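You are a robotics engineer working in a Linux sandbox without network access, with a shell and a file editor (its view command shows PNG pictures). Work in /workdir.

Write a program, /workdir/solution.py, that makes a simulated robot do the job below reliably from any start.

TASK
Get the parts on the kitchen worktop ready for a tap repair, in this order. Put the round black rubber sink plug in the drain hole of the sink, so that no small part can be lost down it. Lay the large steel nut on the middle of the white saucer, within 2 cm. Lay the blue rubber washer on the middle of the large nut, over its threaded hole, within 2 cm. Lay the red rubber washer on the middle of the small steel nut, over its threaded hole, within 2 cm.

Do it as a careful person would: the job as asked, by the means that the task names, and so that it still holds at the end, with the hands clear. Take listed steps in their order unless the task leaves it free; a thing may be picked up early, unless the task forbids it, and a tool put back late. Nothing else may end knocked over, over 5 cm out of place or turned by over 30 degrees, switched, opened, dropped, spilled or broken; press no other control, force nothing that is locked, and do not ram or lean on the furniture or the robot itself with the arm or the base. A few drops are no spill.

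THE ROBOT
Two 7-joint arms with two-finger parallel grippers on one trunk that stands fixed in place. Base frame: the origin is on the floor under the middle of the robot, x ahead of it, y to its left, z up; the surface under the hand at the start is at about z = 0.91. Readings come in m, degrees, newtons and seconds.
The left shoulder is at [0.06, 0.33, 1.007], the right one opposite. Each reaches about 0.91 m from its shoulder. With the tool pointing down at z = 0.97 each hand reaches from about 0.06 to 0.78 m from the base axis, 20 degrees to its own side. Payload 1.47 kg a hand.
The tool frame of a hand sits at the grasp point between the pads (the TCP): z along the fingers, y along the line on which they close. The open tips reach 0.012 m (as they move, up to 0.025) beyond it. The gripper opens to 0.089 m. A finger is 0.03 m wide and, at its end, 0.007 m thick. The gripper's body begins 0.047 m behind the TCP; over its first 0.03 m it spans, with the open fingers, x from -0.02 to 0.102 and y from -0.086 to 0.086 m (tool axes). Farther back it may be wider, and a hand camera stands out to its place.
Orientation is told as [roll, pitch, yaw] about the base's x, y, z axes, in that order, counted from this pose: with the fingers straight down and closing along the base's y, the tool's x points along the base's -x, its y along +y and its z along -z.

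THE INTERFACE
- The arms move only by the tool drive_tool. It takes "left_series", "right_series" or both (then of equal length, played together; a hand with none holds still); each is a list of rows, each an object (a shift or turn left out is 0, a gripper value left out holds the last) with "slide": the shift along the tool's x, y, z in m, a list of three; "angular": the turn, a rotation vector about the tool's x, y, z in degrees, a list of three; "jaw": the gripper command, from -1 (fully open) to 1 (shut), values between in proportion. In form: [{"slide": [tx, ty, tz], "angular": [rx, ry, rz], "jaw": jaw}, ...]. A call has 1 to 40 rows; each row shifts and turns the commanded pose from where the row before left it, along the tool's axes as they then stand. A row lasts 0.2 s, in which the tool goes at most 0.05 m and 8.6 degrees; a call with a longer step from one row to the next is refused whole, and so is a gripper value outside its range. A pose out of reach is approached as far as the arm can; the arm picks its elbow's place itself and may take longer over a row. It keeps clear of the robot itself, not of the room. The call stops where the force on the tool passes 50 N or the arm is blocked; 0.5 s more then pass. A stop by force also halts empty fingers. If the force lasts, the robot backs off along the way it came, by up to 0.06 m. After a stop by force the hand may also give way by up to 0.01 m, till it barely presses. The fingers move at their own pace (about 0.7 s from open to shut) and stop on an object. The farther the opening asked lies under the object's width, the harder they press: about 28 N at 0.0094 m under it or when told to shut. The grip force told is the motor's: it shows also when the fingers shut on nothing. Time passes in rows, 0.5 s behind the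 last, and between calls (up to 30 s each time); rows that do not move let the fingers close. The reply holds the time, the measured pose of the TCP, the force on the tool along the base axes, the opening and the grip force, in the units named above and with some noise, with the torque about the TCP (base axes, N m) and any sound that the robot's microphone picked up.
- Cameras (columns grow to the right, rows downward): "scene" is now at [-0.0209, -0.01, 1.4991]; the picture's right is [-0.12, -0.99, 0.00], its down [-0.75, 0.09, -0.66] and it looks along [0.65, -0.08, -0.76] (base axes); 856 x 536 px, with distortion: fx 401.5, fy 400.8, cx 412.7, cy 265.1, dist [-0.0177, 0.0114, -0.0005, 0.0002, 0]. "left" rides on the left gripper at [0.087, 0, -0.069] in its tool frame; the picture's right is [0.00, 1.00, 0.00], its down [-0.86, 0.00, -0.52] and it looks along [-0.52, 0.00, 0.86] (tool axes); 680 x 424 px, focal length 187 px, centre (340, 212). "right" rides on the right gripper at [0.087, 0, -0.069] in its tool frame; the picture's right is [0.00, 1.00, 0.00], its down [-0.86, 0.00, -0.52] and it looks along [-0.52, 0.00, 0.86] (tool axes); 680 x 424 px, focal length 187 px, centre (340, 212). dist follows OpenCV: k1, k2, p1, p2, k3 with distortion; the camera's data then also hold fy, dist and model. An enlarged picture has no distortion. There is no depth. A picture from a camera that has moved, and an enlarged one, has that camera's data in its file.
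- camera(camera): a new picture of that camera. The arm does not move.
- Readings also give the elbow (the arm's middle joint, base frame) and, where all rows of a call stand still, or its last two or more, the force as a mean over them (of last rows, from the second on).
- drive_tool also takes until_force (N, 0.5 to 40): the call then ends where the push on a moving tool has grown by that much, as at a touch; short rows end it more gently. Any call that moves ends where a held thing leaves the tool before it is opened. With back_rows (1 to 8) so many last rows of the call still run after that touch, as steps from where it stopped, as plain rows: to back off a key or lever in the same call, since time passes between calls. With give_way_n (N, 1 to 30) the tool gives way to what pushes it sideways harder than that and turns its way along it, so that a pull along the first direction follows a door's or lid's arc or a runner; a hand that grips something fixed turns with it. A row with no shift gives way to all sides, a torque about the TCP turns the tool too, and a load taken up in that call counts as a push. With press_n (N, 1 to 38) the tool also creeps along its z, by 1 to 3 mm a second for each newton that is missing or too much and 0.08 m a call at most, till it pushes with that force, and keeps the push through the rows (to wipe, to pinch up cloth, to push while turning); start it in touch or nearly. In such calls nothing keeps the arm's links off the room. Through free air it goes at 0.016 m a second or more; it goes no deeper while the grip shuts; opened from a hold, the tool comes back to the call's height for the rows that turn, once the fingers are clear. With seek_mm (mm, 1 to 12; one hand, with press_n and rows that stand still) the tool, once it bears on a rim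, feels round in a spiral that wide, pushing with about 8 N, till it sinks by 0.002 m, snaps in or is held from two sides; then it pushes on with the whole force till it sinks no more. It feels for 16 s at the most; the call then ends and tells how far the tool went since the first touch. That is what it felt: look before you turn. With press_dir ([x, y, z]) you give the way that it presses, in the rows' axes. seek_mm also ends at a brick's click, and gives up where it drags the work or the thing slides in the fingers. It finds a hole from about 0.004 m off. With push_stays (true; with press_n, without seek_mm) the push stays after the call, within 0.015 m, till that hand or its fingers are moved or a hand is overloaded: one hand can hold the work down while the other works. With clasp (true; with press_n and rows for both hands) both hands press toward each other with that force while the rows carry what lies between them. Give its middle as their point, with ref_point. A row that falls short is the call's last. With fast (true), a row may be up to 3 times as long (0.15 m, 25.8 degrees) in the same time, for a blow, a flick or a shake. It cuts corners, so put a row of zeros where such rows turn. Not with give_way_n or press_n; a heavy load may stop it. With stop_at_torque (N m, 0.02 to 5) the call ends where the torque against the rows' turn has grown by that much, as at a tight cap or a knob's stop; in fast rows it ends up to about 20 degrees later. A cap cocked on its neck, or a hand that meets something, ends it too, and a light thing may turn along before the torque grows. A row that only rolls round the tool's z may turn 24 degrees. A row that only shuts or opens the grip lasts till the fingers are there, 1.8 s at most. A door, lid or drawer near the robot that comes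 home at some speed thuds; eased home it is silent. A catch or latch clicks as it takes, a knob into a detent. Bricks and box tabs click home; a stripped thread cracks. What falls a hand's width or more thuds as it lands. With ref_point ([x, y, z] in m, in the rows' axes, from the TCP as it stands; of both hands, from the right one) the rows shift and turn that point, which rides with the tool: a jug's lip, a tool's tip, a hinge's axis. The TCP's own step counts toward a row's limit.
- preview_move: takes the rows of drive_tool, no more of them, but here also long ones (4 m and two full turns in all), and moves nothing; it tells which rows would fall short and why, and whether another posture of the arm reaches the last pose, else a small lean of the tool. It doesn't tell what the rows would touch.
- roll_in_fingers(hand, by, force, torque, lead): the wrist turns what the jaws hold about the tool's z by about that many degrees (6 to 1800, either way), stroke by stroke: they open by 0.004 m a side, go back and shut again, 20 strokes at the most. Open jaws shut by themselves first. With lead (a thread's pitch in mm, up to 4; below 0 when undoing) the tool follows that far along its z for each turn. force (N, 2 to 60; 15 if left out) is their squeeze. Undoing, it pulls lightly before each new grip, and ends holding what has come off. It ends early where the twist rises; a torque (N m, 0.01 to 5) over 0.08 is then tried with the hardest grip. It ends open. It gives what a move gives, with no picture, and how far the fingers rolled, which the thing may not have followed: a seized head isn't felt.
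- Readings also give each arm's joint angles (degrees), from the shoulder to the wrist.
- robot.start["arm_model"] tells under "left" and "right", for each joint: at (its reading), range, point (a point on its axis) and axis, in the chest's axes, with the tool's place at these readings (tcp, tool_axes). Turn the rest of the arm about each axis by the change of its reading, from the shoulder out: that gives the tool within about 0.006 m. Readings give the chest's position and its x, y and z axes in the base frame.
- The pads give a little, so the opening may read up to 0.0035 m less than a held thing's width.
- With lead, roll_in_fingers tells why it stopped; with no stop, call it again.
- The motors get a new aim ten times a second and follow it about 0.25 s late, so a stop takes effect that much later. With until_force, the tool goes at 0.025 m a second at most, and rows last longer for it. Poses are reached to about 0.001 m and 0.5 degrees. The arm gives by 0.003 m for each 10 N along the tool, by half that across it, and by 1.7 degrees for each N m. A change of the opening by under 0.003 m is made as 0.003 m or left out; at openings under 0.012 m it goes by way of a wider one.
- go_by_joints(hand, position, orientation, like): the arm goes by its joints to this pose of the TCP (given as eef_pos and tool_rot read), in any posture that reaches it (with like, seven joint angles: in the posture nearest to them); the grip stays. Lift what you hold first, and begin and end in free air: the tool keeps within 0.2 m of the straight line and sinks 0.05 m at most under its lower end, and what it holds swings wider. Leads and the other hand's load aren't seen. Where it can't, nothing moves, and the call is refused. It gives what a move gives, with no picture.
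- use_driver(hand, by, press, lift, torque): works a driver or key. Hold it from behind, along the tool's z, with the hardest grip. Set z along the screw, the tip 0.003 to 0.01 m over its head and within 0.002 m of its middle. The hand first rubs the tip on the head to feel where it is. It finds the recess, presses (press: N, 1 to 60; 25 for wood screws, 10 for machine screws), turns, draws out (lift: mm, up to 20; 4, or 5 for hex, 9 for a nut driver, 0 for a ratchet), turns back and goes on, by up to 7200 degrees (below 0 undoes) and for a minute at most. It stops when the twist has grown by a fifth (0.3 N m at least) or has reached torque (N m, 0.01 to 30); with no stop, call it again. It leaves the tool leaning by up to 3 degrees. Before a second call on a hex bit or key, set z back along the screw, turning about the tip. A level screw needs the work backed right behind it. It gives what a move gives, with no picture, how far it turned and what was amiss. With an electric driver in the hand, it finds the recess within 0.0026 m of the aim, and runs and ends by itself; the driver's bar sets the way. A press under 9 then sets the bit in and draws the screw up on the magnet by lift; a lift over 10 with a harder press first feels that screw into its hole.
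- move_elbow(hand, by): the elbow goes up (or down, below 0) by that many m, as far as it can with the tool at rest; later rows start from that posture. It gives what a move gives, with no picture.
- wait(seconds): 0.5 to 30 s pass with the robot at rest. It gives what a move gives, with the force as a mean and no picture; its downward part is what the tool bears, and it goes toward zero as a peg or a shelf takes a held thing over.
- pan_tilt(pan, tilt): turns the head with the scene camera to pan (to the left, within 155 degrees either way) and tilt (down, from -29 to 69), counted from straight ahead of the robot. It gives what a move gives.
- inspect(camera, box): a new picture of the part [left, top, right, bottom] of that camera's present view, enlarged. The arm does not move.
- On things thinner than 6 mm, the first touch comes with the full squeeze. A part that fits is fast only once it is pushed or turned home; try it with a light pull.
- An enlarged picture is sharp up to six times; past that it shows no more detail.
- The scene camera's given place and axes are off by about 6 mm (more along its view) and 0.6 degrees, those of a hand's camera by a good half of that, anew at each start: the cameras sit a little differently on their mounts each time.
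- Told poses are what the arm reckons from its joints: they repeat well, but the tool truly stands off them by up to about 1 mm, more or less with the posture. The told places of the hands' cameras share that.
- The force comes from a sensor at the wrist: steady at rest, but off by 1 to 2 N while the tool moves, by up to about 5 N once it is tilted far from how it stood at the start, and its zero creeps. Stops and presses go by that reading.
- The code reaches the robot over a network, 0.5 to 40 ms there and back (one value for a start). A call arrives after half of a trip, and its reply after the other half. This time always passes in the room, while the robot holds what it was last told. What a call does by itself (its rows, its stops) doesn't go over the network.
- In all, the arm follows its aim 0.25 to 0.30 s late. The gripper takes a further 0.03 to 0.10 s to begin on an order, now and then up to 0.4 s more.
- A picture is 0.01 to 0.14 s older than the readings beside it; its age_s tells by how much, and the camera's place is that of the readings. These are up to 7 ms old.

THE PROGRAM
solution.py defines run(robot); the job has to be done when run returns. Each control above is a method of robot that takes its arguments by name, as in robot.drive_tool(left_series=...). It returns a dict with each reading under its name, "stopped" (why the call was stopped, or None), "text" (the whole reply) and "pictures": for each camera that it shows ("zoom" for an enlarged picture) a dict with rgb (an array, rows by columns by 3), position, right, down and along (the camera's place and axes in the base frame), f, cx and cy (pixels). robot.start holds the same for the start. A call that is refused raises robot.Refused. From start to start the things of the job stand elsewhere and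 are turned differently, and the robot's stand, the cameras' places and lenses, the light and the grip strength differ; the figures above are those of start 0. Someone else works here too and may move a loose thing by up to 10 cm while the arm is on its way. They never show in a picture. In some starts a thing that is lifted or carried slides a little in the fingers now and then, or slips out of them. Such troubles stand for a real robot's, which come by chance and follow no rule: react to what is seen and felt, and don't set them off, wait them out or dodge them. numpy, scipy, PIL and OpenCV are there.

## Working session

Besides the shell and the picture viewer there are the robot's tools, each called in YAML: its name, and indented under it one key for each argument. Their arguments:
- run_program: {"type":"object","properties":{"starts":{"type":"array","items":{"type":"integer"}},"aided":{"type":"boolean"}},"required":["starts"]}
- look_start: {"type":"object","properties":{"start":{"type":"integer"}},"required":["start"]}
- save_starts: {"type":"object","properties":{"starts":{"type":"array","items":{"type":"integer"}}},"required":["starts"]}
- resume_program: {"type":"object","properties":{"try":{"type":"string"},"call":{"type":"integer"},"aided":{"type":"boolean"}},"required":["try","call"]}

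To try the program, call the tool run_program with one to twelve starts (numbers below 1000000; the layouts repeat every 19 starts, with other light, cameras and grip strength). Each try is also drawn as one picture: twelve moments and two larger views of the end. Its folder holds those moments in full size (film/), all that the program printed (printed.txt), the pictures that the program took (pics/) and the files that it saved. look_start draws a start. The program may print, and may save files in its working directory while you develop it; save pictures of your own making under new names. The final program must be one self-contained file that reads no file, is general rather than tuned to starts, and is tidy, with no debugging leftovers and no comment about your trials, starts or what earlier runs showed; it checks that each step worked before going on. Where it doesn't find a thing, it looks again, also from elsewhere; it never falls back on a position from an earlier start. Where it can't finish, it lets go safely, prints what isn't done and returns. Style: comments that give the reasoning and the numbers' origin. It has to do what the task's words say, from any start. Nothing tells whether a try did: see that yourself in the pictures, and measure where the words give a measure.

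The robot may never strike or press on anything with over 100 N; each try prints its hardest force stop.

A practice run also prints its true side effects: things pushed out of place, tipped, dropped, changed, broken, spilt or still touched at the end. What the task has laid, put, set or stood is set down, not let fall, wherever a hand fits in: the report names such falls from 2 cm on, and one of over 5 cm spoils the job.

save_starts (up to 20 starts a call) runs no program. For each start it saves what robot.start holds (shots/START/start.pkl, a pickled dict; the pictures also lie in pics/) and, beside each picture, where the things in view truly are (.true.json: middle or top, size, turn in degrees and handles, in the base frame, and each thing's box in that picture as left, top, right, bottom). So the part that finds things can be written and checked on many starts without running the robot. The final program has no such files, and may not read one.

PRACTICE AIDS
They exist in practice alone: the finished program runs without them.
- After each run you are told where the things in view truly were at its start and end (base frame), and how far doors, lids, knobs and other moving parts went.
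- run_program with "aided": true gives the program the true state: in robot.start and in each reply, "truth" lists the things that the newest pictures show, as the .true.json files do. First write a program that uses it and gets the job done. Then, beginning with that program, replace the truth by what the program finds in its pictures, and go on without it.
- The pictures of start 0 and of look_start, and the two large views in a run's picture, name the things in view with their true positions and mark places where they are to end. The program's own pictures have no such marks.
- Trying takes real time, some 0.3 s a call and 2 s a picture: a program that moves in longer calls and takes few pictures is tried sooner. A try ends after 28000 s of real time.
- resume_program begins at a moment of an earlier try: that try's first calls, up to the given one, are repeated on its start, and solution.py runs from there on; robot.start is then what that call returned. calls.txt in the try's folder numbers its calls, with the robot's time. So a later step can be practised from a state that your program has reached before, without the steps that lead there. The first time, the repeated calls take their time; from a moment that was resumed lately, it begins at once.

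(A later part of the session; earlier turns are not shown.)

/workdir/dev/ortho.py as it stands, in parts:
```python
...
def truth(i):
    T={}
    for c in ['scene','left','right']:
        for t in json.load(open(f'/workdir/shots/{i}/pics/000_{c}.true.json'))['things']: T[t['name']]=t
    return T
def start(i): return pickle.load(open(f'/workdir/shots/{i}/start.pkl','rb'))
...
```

```bash
cd /workdir; cat dev/ortho.py dev/tri.py dev/tile.py; sed -n '/^def run/,$p' solution.py; ls runs/007_start6/pics; cat runs/007_start6/printed.txt | head -80
```

```text
import pickle,json,numpy as np,cv2
def project(pic,P):
    d=np.asarray(P,float)-np.array(pic['position']); z=d@np.array(pic['along'])
    x=d@np.array(pic['right'])/z; y=d@np.array(pic['down'])/z
    if 'dist' in pic:
        k1,k2,p1,p2,k3=pic['dist']; r=x*x+y*y; g=1+k1*r+k2*r*r+k3*r**3
        x,y=x*g+2*p1*x*y+p2*(r+2*x*x), y*g+p1*(r+2*y*y)+2*p2*x*y
    u=pic['cx']+pic['f']*x; v=pic['cy']+pic.get('fy',pic['f'])*y
    return np.where(z>0,u,-1e4),np.where(z>0,v,-1e4)
def ray(pic,u,v):
    K=np.array([[pic['f'],0,pic['cx']],[0,pic.get('fy',pic['f']),pic['cy']],[0,0,1]])
    x,y=cv2.undistortPoints(np.array([[[u,v]]],float),K,np.array(pic.get('dist',[0,0,0,0,0]),float))[0,0]
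    d=x*np.array(pic['right'])+y*np.array(pic['down'])+np.array(pic['along']); return np.array(pic['position']),d/np.linalg.norm(d)
def truth(i):
    T={}
    for c in ['scene','left','right']:
        for t in json.load(open(f'/workdir/shots/{i}/pics/000_{c}.true.json'))['things']: T[t['name']]=t
    return T
def start(i): return pickle.load(open(f'/workdir/shots/{i}/start.pkl','rb'))
if __name__=='__main__':
    acc=[]
    X,Y=np.meshgrid(np.arange(0.4,-0.4,-0.001),np.arange(0.4,-1.45,-0.001),indexing='ij')
    for i in range(19):
        o=truth(i)['sink outlet']['top']; pic=start(i)['pictures']['scene']
        u,v=project(pic,np.dstack([X+o[0],Y+o[1],0*X+0.912]))
        im=cv2.remap(pic['rgb'],u.astype('f4'),v.astype('f4'),cv2.INTER_LINEAR).astype('f4')
        im[(u<0)|(u>855)|(v<0)|(v>535)]=np.nan
        acc.append(im)
    m=np.nan_to_num(np.nanmedian(acc,0)); m=(255*(m/255)**0.6).astype('u1')[:,:,::-1].copy()
    for x in np.arange(-0.3,0.4,0.1):
        r=int(round((0.4-x)*1000)); cv2.line(m,(0,r),(1850,r),(0,255,255),1); cv2.putText(m,f'{x:.1f}',(0,r),0,0.5,(0,255,255))
    for y in np.arange(-1.4,0.4,0.1):
        c=int(round((0.4-y)*1000)); cv2.line(m,(c,0),(c,800),(0,255,255),1); cv2.putText(m,f'{y:.1f}',(c,12),0,0.5,(0,255,255))
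    cv2.imwrite('dev/t.png',m)
import sys; sys.path.insert(0,'/workdir/dev')
from ortho import *
def load(run,n):
    d=json.load(open(f'/workdir/runs/{run}/pics/{n}.json')); d['rgb']=cv2.imread(f'/workdir/runs/{run}/pics/{n}.png')[:,:,::-1].copy()
    for k in('position','right','down','along'): d[k]=np.array(d[k])
    return d
def tri(obs):
    A=np.zeros((3,3));b=np.zeros(3);rs=[ray(*o) for o in obs]
    for p,d in rs: M=np.eye(3)-np.outer(d,d);A+=M;b+=M@p
    X=np.linalg.solve(A,b);return X,[round(float(np.linalg.norm(np.cross(X-p,d))),4) for p,d in rs]
if __name__=='__main__':
    r='003_start4';k=680/640;o=np.array([0.525,0.645,0])
    def T(name,*obs):
        X,e=tri([(load(r,n),u*k,v*k) for n,u,v in obs]);print(name,(X-o).round(3),e)
    T('spout tip',('017_left',107,311),('014_left',116,184),('032_left',410,57))
    T('spout root',('017_left',308,236),('014_left',308,156),('011_left',308,84))
    T('lever tip',('017_left',326,306),('011_left',328,47),('039_right',122,39),('005_left',522,235))
    T('socket tl',('014_left',356,31),('017_left',369,72),('020_left',452,75))
    T('socket br',('014_left',394,85),('017_left',408,122),('020_left',476,127),('039_right',466,77))
    T('cord bulge',('014_left',372,118),('017_left',381,165),('039_right',380,110),('011_left',390,55))
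    T('tap foot',('014_left',322,197),('011_left',322,160),('026_left',264,128),('039_right',270,147))
    T('plug',('014_left',352,168),('011_left',361,129),('026_left',339,124),('039_right',326,158),('017_left',354,209))
    # wall cupboard corner on the left wall
    p=load('002_start0','007_scene');s=856/600
    for nm,(u,v) in {'cab corner':(1019-600,539-375),'cab b':(599,583-375),'splash front top':(890-600,539-375),'rail':(788-600,528-375)}.items():
        a,d=ray(p,u*s,v*s);print(nm,[( (a+d*(y+0.295-a[1])/d[1])-[0.525,0.295,0]).round(3) for y in(0.29,0.305)],d[2]/d[0])
    p=load('002_start0','005_scene')
    for nm,(u,v) in {'cab bottom':(295,582-375),'handle bottom':(265,580-375),'handle2':(328,579-375),'handle top':(262,465-375)}.items():
        a,d=ray(p,u*s,v*s);print(nm,[( (a+d*(x+0.525-a[0])/d[0])-[0.525,0.295,0]).round(3) for x in(-0.06,-0.03,0,0.03)])
import sys,cv2,numpy as np
out=sys.argv[1]; cols=int(sys.argv[2]); w=int(sys.argv[3]); ims=[]
for f in sys.argv[4:]:
    im=cv2.imread(f); h=int(w*0.625); im=cv2.resize(im,(w,h),interpolation=cv2.INTER_AREA)
    cv2.putText(im,'/'.join(f.split('/')[-3::2])[:-4],(4,14),0,0.45,(0,255,255),1); ims.append(im)
while len(ims)%cols: ims.append(np.zeros_like(ims[0]))
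cv2.imwrite(out,np.vstack([np.hstack(ims[i:i+cols]) for i in range(0,len(ims),cols)]))
def run(robot):
    b=B(robot);h='right'
    def go(p,az,**k): return b.go(h,p,rpy_of(aim(az,0,0)).round(2),**k)
    def jaw(w): return b.jaw(h,1-2*w/0.089)
    def T(n): t=b.truth[n];print('   T',n,t['centre'],t['yaw'],t['tilt'],t['size'],t['foot_top_z']);return np.array(t['centre'])
    def look(P,half=55):
        pic=b.cam(h);b.zoom_at(h,pic,P,half)
    if b.st['left_eef_pos'][1]<0.25: b.go('left',[0.35,0.33,1.12])
    go([0.36,-0.33,1.1],180);s=np.sign(b.st[h+'_joint angles'][6]);go([0.36,-0.33,1.1],-s*-90 if 0 else (-90 if s>0 else 90));go([0.38,-0.33,1.05],0)
    b.cam(h)
    for n,d,W,under,lift in(('m sixteen nut','saucer',0.025,0.009,0.003),('trap washer','m sixteen nut',0.035,0.004,0.0003),('hose washer','m ten nut',0.0235,0.004,0.0003)):
      for attempt in range(3):
        P=T(n);bear=np.degrees(np.arctan2(P[1]+0.33,P[0]-0.06))
        azs=bear+np.arange(-80,81,5.)
        if 'nut' in n: azs=np.array([a for a in b.truth[n]['yaw']+np.arange(-360,361,60) if abs(a-bear)<85])
        def room(a):
            y=np.array([np.sin(np.radians(a)),-np.cos(np.radians(a))])
            return min([0.03]+[np.linalg.norm(P[:2]+k*y*(W/2+0.012)-t['centre'][:2])-t['size'][0]/2 for m,t in b.truth.items() if m!=n and 'size' in t and 'centre' in t for k in(-1,1)])-abs(a-bear)*1e-5
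        az=max(azs,key=room)
        jaw(W+0.018);go([P[0],P[1],0.97],az);look(P);Q=T(n)
        if np.linalg.norm(Q-P)>0.003: print('MOVED');continue
        go([P[0],P[1],0.94],az)
        r=go([P[0],P[1],0.925],az,step=0.003,until_force=2.5);z=r[h+'_eef_pos'][2]
        up=z+ext(W-under)-ext(r[h+'_width'])+lift
        go([P[0],P[1],up],az);jaw(W-under);look(P,45);T(n)
        go([P[0],P[1],0.965],az);b.cam(h);T(n);D=T(d)
        a=np.array([np.cos(np.radians(az)),np.sin(np.radians(az)),0])
        go(np.array([D[0],D[1],0.97])-0.015*a,az);look(D,70);Q=T(n);D=T(d)
        if Q[2]<0.925: print('LOST');continue
        p=np.array(b.st[h+'_eef_pos']);p[:2]+=D[:2]-Q[:2];go([p[0],p[1],0.962],az)
        r=go([p[0],p[1],0.93],az,step=0.003,until_force=2.5);b.cam(h);T(n)
        jaw(W+0.012);go([p[0],p[1],0.98],az);look(D,45);T(n);T(d);break
    b.save()
000_left.json
000_left.png
000_right.json
000_right.png
000_scene.json
000_scene.png
005_right.json
005_right.png
008_right.json
008_right.png
009_zoom.json
009_zoom.png
015_right.json
015_right.png
016_zoom.json
016_zoom.png
018_right.json
018_right.png
020_right.json
020_right.png
021_zoom.json
021_zoom.png
025_right.json
025_right.png
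028_right.json
028_right.png
029_zoom.json
029_zoom.png
033_right.json
033_right.png
034_zoom.json
034_zoom.png
039_right.json
039_right.png
040_zoom.json
040_zoom.png
043_right.json
043_right.png
045_right.json
045_right.png
046_zoom.json
046_zoom.png
049_right.json
049_right.png
053_right.json
053_right.png
054_zoom.json
054_zoom.png
057_right.json
057_right.png
058_zoom.json
058_zoom.png
064_right.json
064_right.png
065_zoom.json
065_zoom.png
067_right.json
067_right.png
069_right.json
069_right.png
070_zoom.json
070_zoom.png
074_right.json
074_right.png
077_right.json
077_right.png
078_zoom.json
078_zoom.png
go right [ 0.36 -0.33  1.1 ] [ 0.  0. -0.] -> [0.3597, -0.3299, 1.0994] [0.1, 0.1, 0.1] F [0.0, 0.4, 0.3] w 0.0888 t 0.8 None []
go right [ 0.36 -0.33  1.1 ] [  0.   0. -90.] -> [0.3603, -0.3298, 1.101] [0.1, -0.3, -90.1] F [0.1, -0.3, 0.3] w 0.0888 t 3.7 None []
go right [ 0.38 -0.33  1.05] [  0.   0. 180.] -> [0.3795, -0.3305, 1.0497] [-0.1, 0.1, 180.0] F [-0.2, -0.1, -0.2] w 0.0888 t 6.9 None []
   T m sixteen nut [0.453, -0.371, 0.916] -59.0 0 [0.029, 0.025, 0.013] [0.91, 0.923]
jaw 0.03370786516853941 [0.3799, -0.3302, 1.0501] F [0.1, -0.2, 0.0] w 0.0432 g 0.1 None
go right [ 0.453 -0.371  0.97 ] [   0.    0. -179.] -> [0.4526, -0.3707, 0.9703] [-0.1, -0.1, -179.0] F [0.4, -0.2, 0.5] w 0.0432 t 9.2 None []
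   T m sixteen nut [0.453, -0.371, 0.916] -59.0 0 [0.029, 0.025, 0.013] [0.91, 0.923]
go right [ 0.453 -0.371  0.94 ] [   0.    0. -179.] -> [0.453, -0.3715, 0.9398] [-0.1, 0.1, -179.0] F [-0.5, -0.2, 0.1] w 0.0432 t 10.0 None []
go right [ 0.453 -0.371  0.925] [   0.    0. -179.] -> [0.4534, -0.3709, 0.9342] [0.0, 0.0, -179.0] F [0.1, 0.0, 0.5] w 0.0432 t 11.3 stopped in row 4 (right hand): the force on the tool changed by as much as was asked; the commanded pose now lies on the row's line, as far along as the tool got []
go right [ 0.453  -0.371   0.9387] [   0.    0. -179.] -> [0.453, -0.3707, 0.9385] [-0.1, 0.1, -179.0] F [0.4, 0.1, -0.1] w 0.0432 t 12.1 None []
jaw 0.6404494382022472 [0.453, -0.3707, 0.9384] F [0.4, 0.1, -0.1] w 0.0248 g 27.7 None
   T m sixteen nut [0.453, -0.371, 0.916] -58.0 0 [0.029, 0.025, 0.013] [0.91, 0.923]
go right [ 0.453 -0.371  0.965] [   0.    0. -179.] -> [0.4521, -0.3708, 0.965] [-0.1, 0.1, -179.0] F [0.1, 0.1, -0.5] w 0.0248 t 14.7 None []
   T m sixteen nut [0.452, -0.371, 0.943] -58.0 0 [0.029, 0.025, 0.013] [0.937, 0.95]
   T saucer [0.547, -0.244, 0.919] -69.0 0 [0.12, 0.12, 0.018] [0.91, 0.928]
go right [ 0.532  -0.2443  0.97  ] [   0.    0. -179.] -> [0.5323, -0.2455, 0.9709] [0.1, 0.0, -179.0] F [0.2, -0.1, -0.1] w 0.0248 t 16.8 None []
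   T m sixteen nut [0.532, -0.246, 0.949] -59.0 0 [0.029, 0.025, 0.013] [0.942, 0.955]
   T saucer [0.547, -0.244, 0.919] -69.0 0 [0.12, 0.12, 0.018] [0.91, 0.928]
go right [ 0.5473 -0.2435  0.962 ] [   0.    0. -179.] -> [0.5473, -0.2421, 0.961] [0.1, -0.1, -179.0] F [0.4, -0.1, -0.4] w 0.0248 t 18.4 None []
go right [ 0.5473 -0.2435  0.93  ] [   0.    0. -179.] -> [0.5471, -0.2432, 0.9433] [0.1, 0.0, -179.0] F [-0.1, -0.6, 0.5] w 0.0248 t 20.6 stopped in row 8 (right hand): the force on the tool changed by as much as was asked; the commanded pose now lies on the row's line, as far along as the tool got []
   T m sixteen nut [0.547, -0.243, 0.921] -59.0 0 [0.029, 0.025, 0.013] [0.915, 0.928]
jaw 0.16853932584269649 [0.547, -0.2432, 0.9433] F [-0.1, -0.5, 0.3] w 0.0368 g 0.1 None
go right [ 0.5473 -0.2435  0.98  ] [   0.    0. -179.] -> [0.5466, -0.2431, 0.9792] [0.1, 0.0, -179.0] F [0.1, 0.0, 0.0] w 0.0368 t 22.3 None []
   T m sixteen nut [0.547, -0.243, 0.921] -59.0 0 [0.029, 0.025, 0.013] [0.915, 0.928]
   T saucer [0.547, -0.244, 0.919] -69.0 0 [0.12, 0.12, 0.018] [0.91, 0.928]
   T trap washer [0.307, -0.213, 0.911] -79.0 0 [0.036, 0.034, 0.003] [0.91, 0.913]
jaw -0.19101123595505642 [0.5472, -0.243, 0.9799] F [-0.2, -0.2, -0.1] w 0.0528 g 0.0 None
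go right [ 0.307 -0.213  0.97 ] [   0.      0.   -154.65] -> [0.3072, -0.214, 0.9696] [0.1, 0.2, -154.5] F [0.0, -0.3, 0.1] w 0.0528 t 25.3 None []
   T trap washer [0.307, -0.213, 0.911] -79.0 0 [0.036, 0.034, 0.003] [0.91, 0.913]
go right [ 0.307 -0.213  0.94 ] [   0.      0.   -154.65] -> [0.3069, -0.2126, 0.9408] [0.0, -0.1, -154.5] F [0.1, -0.2, -0.1] w 0.0528 t 26.1 None []
go right [ 0.307 -0.213  0.925] [   0.      0.   -154.65] -> [0.3066, -0.2126, 0.9328] [0.0, 0.0, -154.6] F [0.0, -0.1, 0.7] w 0.0528 t 27.7 stopped in row 5 (right hand): the force on the tool changed by as much as was asked; the commanded pose now lies on the row's line, as far along as the tool got []
go right [ 0.307  -0.213   0.9357] [   0.      0.   -154.65] -> [0.3076, -0.2134, 0.9355] [0.0, 0.0, -154.6] F [0.1, 0.0, -0.2] w 0.0528 t 28.4 None []
jaw 0.3033707865168538 [0.3075, -0.2132, 0.9354] F [0.0, -0.2, -0.3] w 0.0348 g 11.1 None
   T trap washer [0.307, -0.213, 0.912] -80.0 1 [0.036, 0.034, 0.003] [0.91, 0.914]
go right [ 0.307 -0.213  0.965] [   0.      0.   -154.65] -> [0.3072, -0.2132, 0.9651] [-0.2, -0.2, -155.1] F [-0.5, -0.1, -0.5] w 0.0348 t 30.7 None []
   T trap washer [0.307, -0.213, 0.942] -80.0 2 [0.036, 0.034, 0.003] [0.94, 0.944]
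   T m sixteen nut [0.547, -0.243, 0.921] -59.0 0 [0.029, 0.025, 0.013] [0.915, 0.928]
go right [ 0.5334 -0.2494  0.97  ] [   0.      0.   -154.65] -> [0.5333, -0.2485, 0.9694] [0.0, 0.1, -154.4] F [0.0, -0.2, 0.0] w 0.0348 t 32.7 None []
   T trap washer [0.533, -0.249, 0.947] -79.0 1 [0.036, 0.034, 0.003] [0.945, 0.949]
   T m sixteen nut [0.547, -0.243, 0.921] -59.0 0 [0.029, 0.025, 0.013] [0.915, 0.928]
go right [ 0.5473 -0.2425  0.962 ] [   0.      0.   -154.65] -> [0.548, -0.2425, 0.9633] [0.0, 0.1, -154.4] F [0.0, -0.1, -0.1] w 0.0348 t 33.5 None []
go right [ 0.5473 -0.2425  0.93  ] [   0.      0.   -154.65] -> [0.5469, -0.2422, 0.9523] [-0.1, 0.0, -154.9] F [0.1, 0.0, 0.3] w 0.0344 t 35.2 stopped in row 6 (right hand): the force on the tool changed by as much as was asked; the commanded pose now lies on the row's line, as far along as the tool got []
   T trap washer [0.546, -0.243, 0.929] -81.0 1 [0.036, 0.034, 0.003] [0.928, 0.931]
jaw -0.056179775280899014 [0.5469, -0.2423, 0.9523] F [-0.1, 0.1, 0.4] w 0.0468 g 0.0 None
go right [ 0.5473 -0.2425  0.98  ] [   0.      0.   -154.65] -> [0.5476, -0.2423, 0.9795] [-0.1, -0.1, -154.4] F [-0.7, -0.1, 0.5] w 0.0468 t 36.9 None []
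   T trap washer [0.546, -0.243, 0.929] -81.0 0 [0.036, 0.034, 0.003] [0.928, 0.931]
   T m sixteen nut [0.547, -0.243, 0.921] -59.0 0 [0.029, 0.025, 0.013] [0.915, 0.928]
   T hose washer [0.434, -0.281, 0.911] 34.0 0 [0.024, 0.023, 0.003] [0.91, 0.913]
jaw 0.0674157303370787 [0.5479, -0.2421, 0.9802] F [-0.1, 0.1, 0.0] w 0.0408 g 0.0 None
go right [ 0.434 -0.281  0.97 ] [   0.      0.   -172.54] -> [0.4325, -0.2815, 0.969] [0.2, 0.2, -172.6] F [-0.1, 0.0, 0.5] w 0.0408 t 39.4 None []
   T hose washer [0.434, -0.281, 0.911] 34.0 0 [0.024, 0.023, 0.003] [0.91, 0.913]
go right [ 0.434 -0.281  0.94 ] [   0.      0.   -172.54] -> [0.4346, -0.2805, 0.9409] [0.2, 0.0, -172.6] F [0.0, 0.0, 0.3] w 0.0408 t 40.3 None []
go right [ 0.434 -0.281  0.925] [   0.      0.   -172.54] -> [0.4349, -0.2816, 0.9344] [0.1, 0.1, -172.5] F [-0.3, -0.5, 0.7] w 0.0408 t 41.7 stopped in row 4 (right hand): the force on the tool changed by as much as was asked; the commanded pose now lies on the row's line, as far along as the tool got []
go right [ 0.434  -0.281   0.9359] [   0.      0.   -172.54] -> [0.4338, -0.2808, 0.9353] [-0.4, -0.3, -172.5] F [0.1, -0.2, 0.0] w 0.0408 t 42.5 None []
jaw 0.5617977528089888 [0.4339, -0.2809, 0.9356] F [-0.2, -0.5, 1.1] w 0.0236 g 11.1 None
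   T hose washer [0.434, -0.281, 0.912] 34.0 2 [0.024, 0.023, 0.003] [0.91, 0.914]
go right [ 0.434 -0.281  0.965] [   0.      0.   -172.54] -> [0.4338, -0.2805, 0.9656] [0.2, 0.1, -172.5] F [0.5, -0.1, -0.1] w 0.0236 t 44.4 None []
   T hose washer [0.434, -0.281, 0.942] 34.0 2 [0.024, 0.023, 0.003] [0.94, 0.944]
   T m ten nut [0.322, -0.381, 0.914] -119.0 0 [0.018, 0.016, 0.008] [0.91, 0.918]
go right [ 0.3071 -0.3829  0.97  ] [   0.      0.   -172.54] -> [0.3062, -0.383, 0.9695] [0.0, -0.1, -172.6] F [0.2, -0.2, -0.1] w 0.0236 t 46.1 None []
   T hose washer [0.307, -0.383, 0.946] 34.0 2 [0.024, 0.023, 0.003] [0.944, 0.948]
   T m ten nut [0.322, -0.381, 0.914] -119.0 0 [0.018, 0.016, 0.008] [0.91, 0.918]
go right [ 0.3212 -0.381   0.962 ] [   0.      0.   -172.54] -> [0.322, -0.3805, 0.9622] [0.0, -0.1, -172.5] F [-0.2, -0.3, 0.3] w 0.0236 t 47.0 None []
go right [ 0.3212 -0.381   0.93  ] [   0.      0.   -172.54] -> [0.321, -0.3805, 0.9433] [0.0, -0.1, -172.5] F [-0.3, -0.2, 0.8] w 0.0236 t 49.2 stopped in row 8 (right hand): the force on the tool changed by as much as was asked; the commanded pose now lies on the row's line, as far along as the tool got []
   T hose washer [0.321, -0.381, 0.92] 34.0 2 [0.024, 0.023, 0.003] [0.918, 0.922]
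jaw 0.20224719101123578 [0.321, -0.3805, 0.9432] F [-0.2, -0.1, 0.2] w 0.0356 g 0.0 None
go right [ 0.3212 -0.381   0.98  ] [   0.      0.   -172.54] -> [0.3211, -0.3809, 0.9803] [0.1, 0.5, -172.5] F [0.2, -0.2, 0.2] w 0.0356 t 50.9 None []
   T hose washer [0.321, -0.381, 0.919] 35.0 0 [0.024, 0.023, 0.003] [0.918, 0.921]
   T m ten nut [0.322, -0.381, 0.914] -119.0 0 [0.018, 0.016, 0.008] [0.91, 0.918]
```

```bash
cd /workdir; P=runs/007_start6/pics; python3 dev/tile.py dev/t.png 3 600 $P/005_right.png $P/008_right.png $P/009_zoom.png $P/016_zoom.png $P/020_right.png $P/021_zoom.png $P/029_zoom.png $P/034_zoom.png $P/040_zoom.png $P/046_zoom.png $P/054_zoom.png $P/070_zoom.png && echo ok
```

```text
ok
```

View /workdir/dev/t.png

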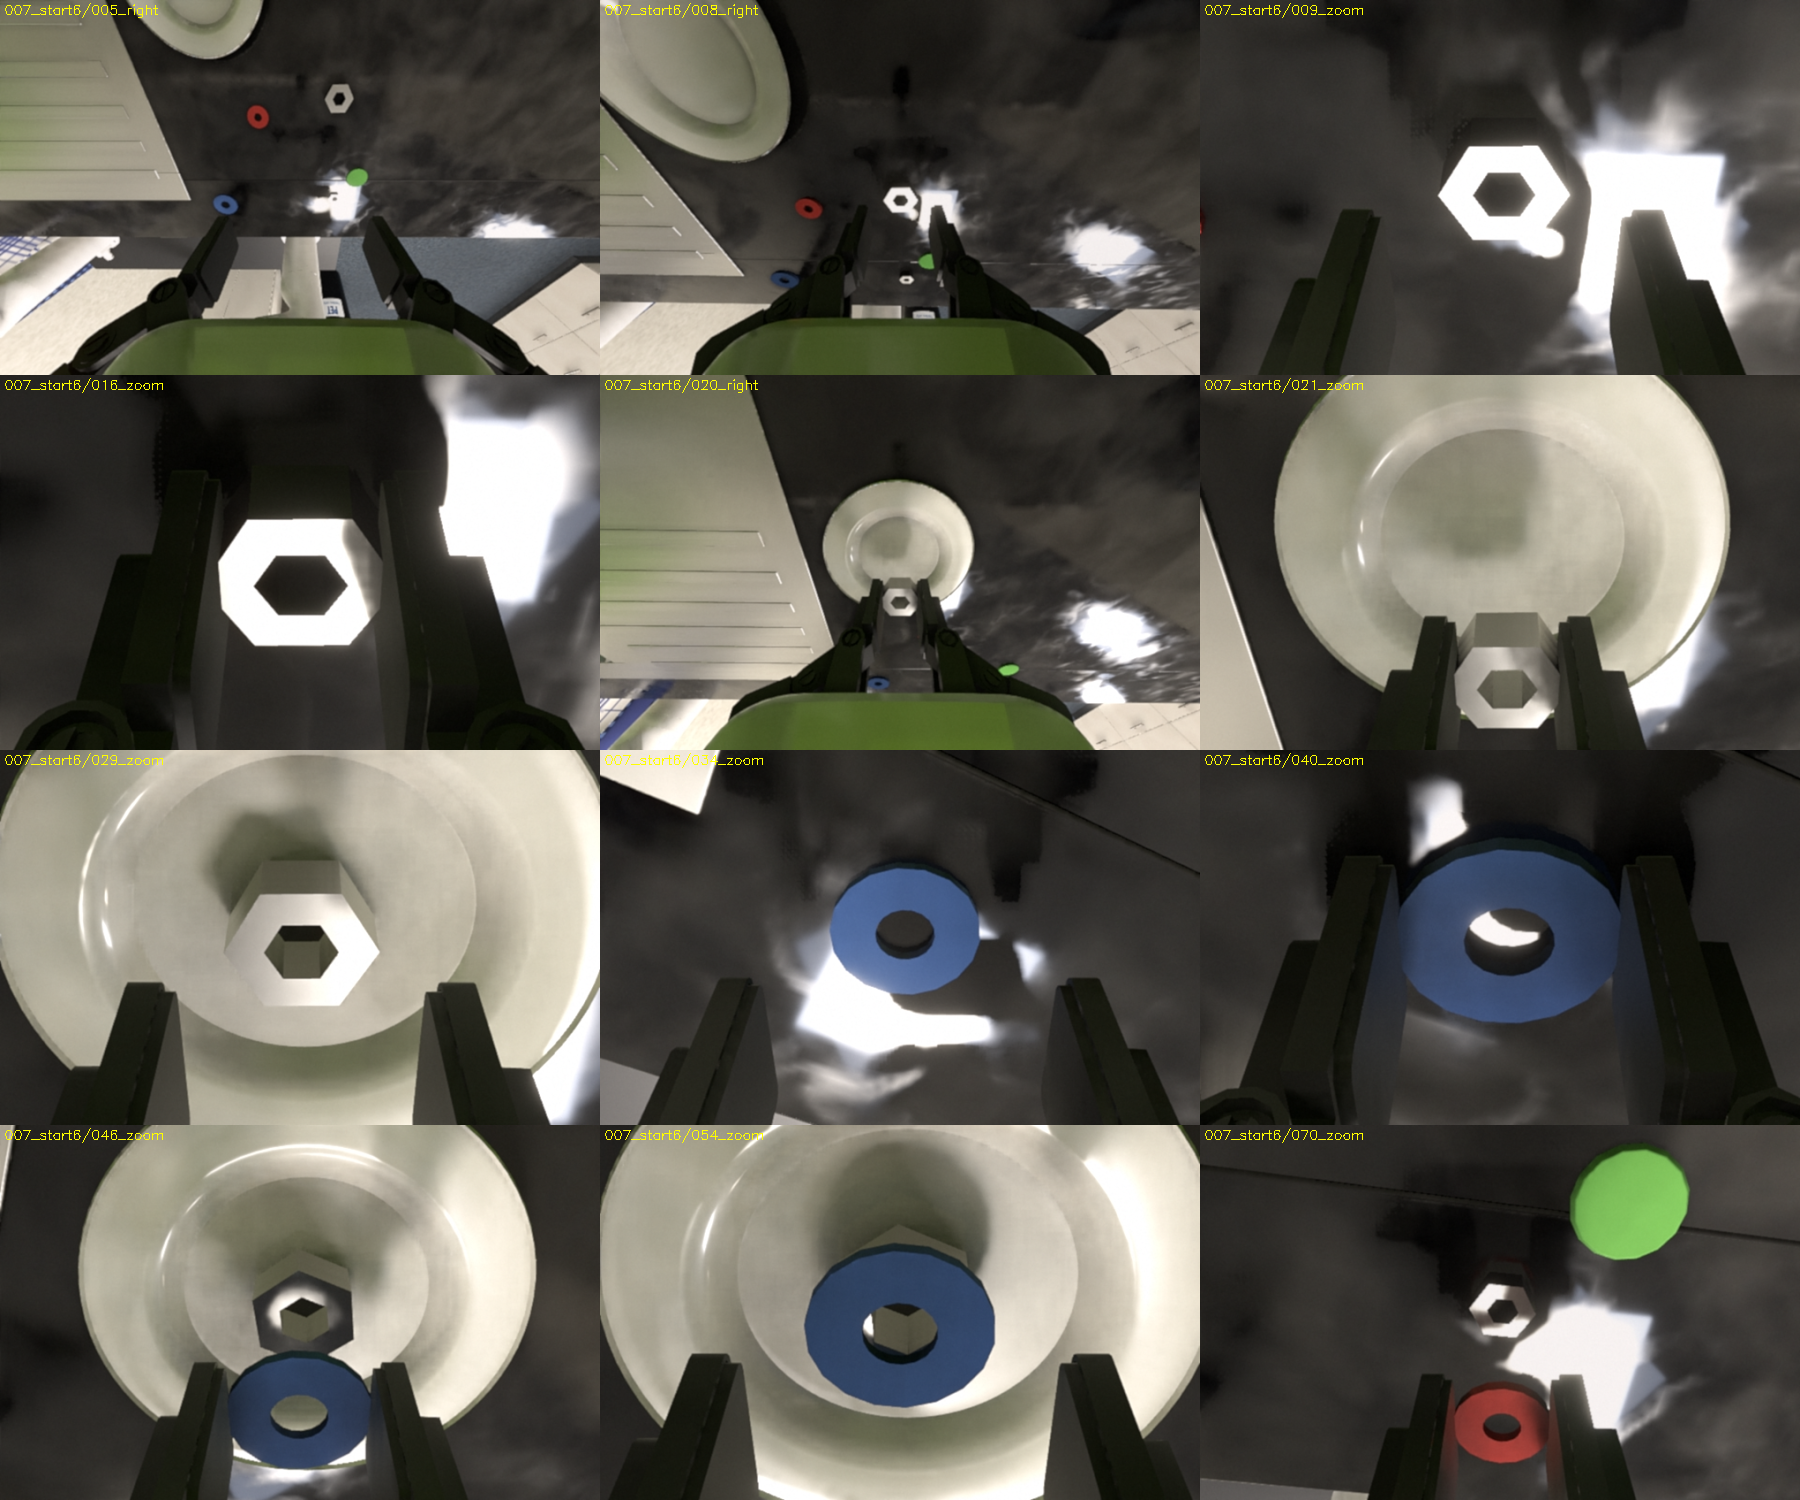

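```bash
cd /workdir
python3 - <<'E'
import sys; sys.path.insert(0,'dev')
from ortho import *
for i in range(19):
    T=truth(i); s=start(i); o=np.array(T['sink outlet']['top'])
    r=lambda n:(np.array(T[n]['centre'])-o)[:2].round(3).tolist() if n in T else None
    print(i,o[:2],'plug',r('sink plug'),'L',np.round(s['left_eef_pos'],2),s['left_tool_rot'][2],'R',np.round(s['right_eef_pos'],2),s['head pan, tilt'])
E
ls runs/006_start14/pics | grep png | tr '\n' ' '
```

```text
0 [0.525 0.295] plug [0.039, -0.305] L [0.34 0.4  1.16] -0.1 R [ 0.28 -0.42  1.19] [-7.0, 49.0]
1 [0.525 0.345] plug [0.077, -0.473] L [0.34 0.4  1.18] 0.2 R [ 0.27 -0.29  1.2 ] [-20.1, 45.2]
2 [0.525 0.345] plug [0.189, -0.249] L [0.42 0.5  1.09] 0.0 R [ 0.32 -0.23  1.2 ] [-3.7, 54.6]
3 [0.525 0.345] plug [-0.005, -0.294] L [ 0.39 -0.04  1.09] 0.0 R [ 0.36 -0.42  1.2 ] [-8.8, 48.9]
4 [0.525 0.645] plug [0.182, -0.391] L [0.33 0.21 1.2 ] 0.4 R [ 0.39 -0.05  1.14] [9.2, 45.3]
5 [0.525 0.345] plug [0.168, -0.427] L [0.34 0.4  1.14] -0.1 R [ 0.31 -0.34  1.2 ] [-20.9, 37.2]
6 [0.525 0.345] plug [0.037, -0.261] L [0.42 0.49 1.09] 0.1 R [ 0.34 -0.31  1.12] [-1.6, 48.6]
7 [0.575 0.295] plug [0.155, -0.446] L [0.45 0.43 1.09] -0.2 R [ 0.32 -0.43  1.17] [-17.7, 53.9]
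8 [0.525 0.345] plug [0.208, -0.274] L [ 0.32 -0.04  1.16] 0.0 R [ 0.4  -0.53  1.2 ] [-16.7, 58.2]
9 [0.525 0.295] plug [0.034, -0.463] L [0.34 0.4  1.14] 0.0 R [ 0.34 -0.47  1.15] [-21.7, 56.3]
10 [0.525 0.345] plug [0.131, -0.428] L [0.43 0.48 1.21] 0.0 R [ 0.35 -0.3   1.12] [-15.9, 51.4]
11 [0.575 0.295] plug [0.205, -0.341] L [0.45 0.43 1.09] 0.0 R [ 0.34 -0.5   1.2 ] [-15.2, 50.7]
12 [0.525 0.445] plug [0.21, -0.24] L [0.32 0.04 1.15] 0.1 R [ 0.31 -0.24  1.21] [-3.3, 37.9]
13 [0.575 0.345] plug [0.187, -0.252] L [0.42 0.5  1.14] -0.1 R [ 0.27 -0.28  1.22] [-17.4, 42.4]
14 [0.525 0.345] plug [-0.014, -0.439] L [ 0.32 -0.02  1.17] 0.1 R [ 0.33 -0.38  1.13] [-1.6, 43.8]
15 [0.575 0.345] plug [0.122, -0.469] L [0.39 0.03 1.09] 0.0 R [ 0.41 -0.46  1.12] [-16.8, 47.9]
16 [0.575 0.345] plug [0.039, -0.255] L [0.32 0.02 1.22] 0.0 R [ 0.29 -0.26  1.2 ] [-5.2, 41.3]
17 [0.525 0.345] plug [0.054, -0.37] L [0.43 0.47 1.09] -0.1 R [ 0.37 -0.36  1.13] [-16.0, 50.3]
18 [0.525 0.945] plug [0.186, -0.305] L [0.36 0.44 1.13] 0.0 R [0.38 0.07 1.09] [38.0, 46.3]
000_left.png 000_right.png 000_scene.png 070_left.png 071_zoom.png 076_left.png 077_zoom.png 080_right.png 083_right.png 084_zoom.png 090_left.png 091_zoom.png 094_left.png 095_zoom.png 097_left.png 099_left.png 102_left.png 105_left.png 106_zoom.png 109_scene.png 110_zoom.png 
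```

```bash
cd /workdir; P=runs/006_start14/pics; python3 dev/tile.py dev/t.png 3 600 $P/070_left.png $P/071_zoom.png $P/077_zoom.png $P/083_right.png $P/084_zoom.png $P/091_zoom.png $P/094_left.png $P/095_zoom.png $P/099_left.png $P/106_zoom.png $P/109_scene.png $P/110_zoom.png && echo ok
```

```text
ok
```

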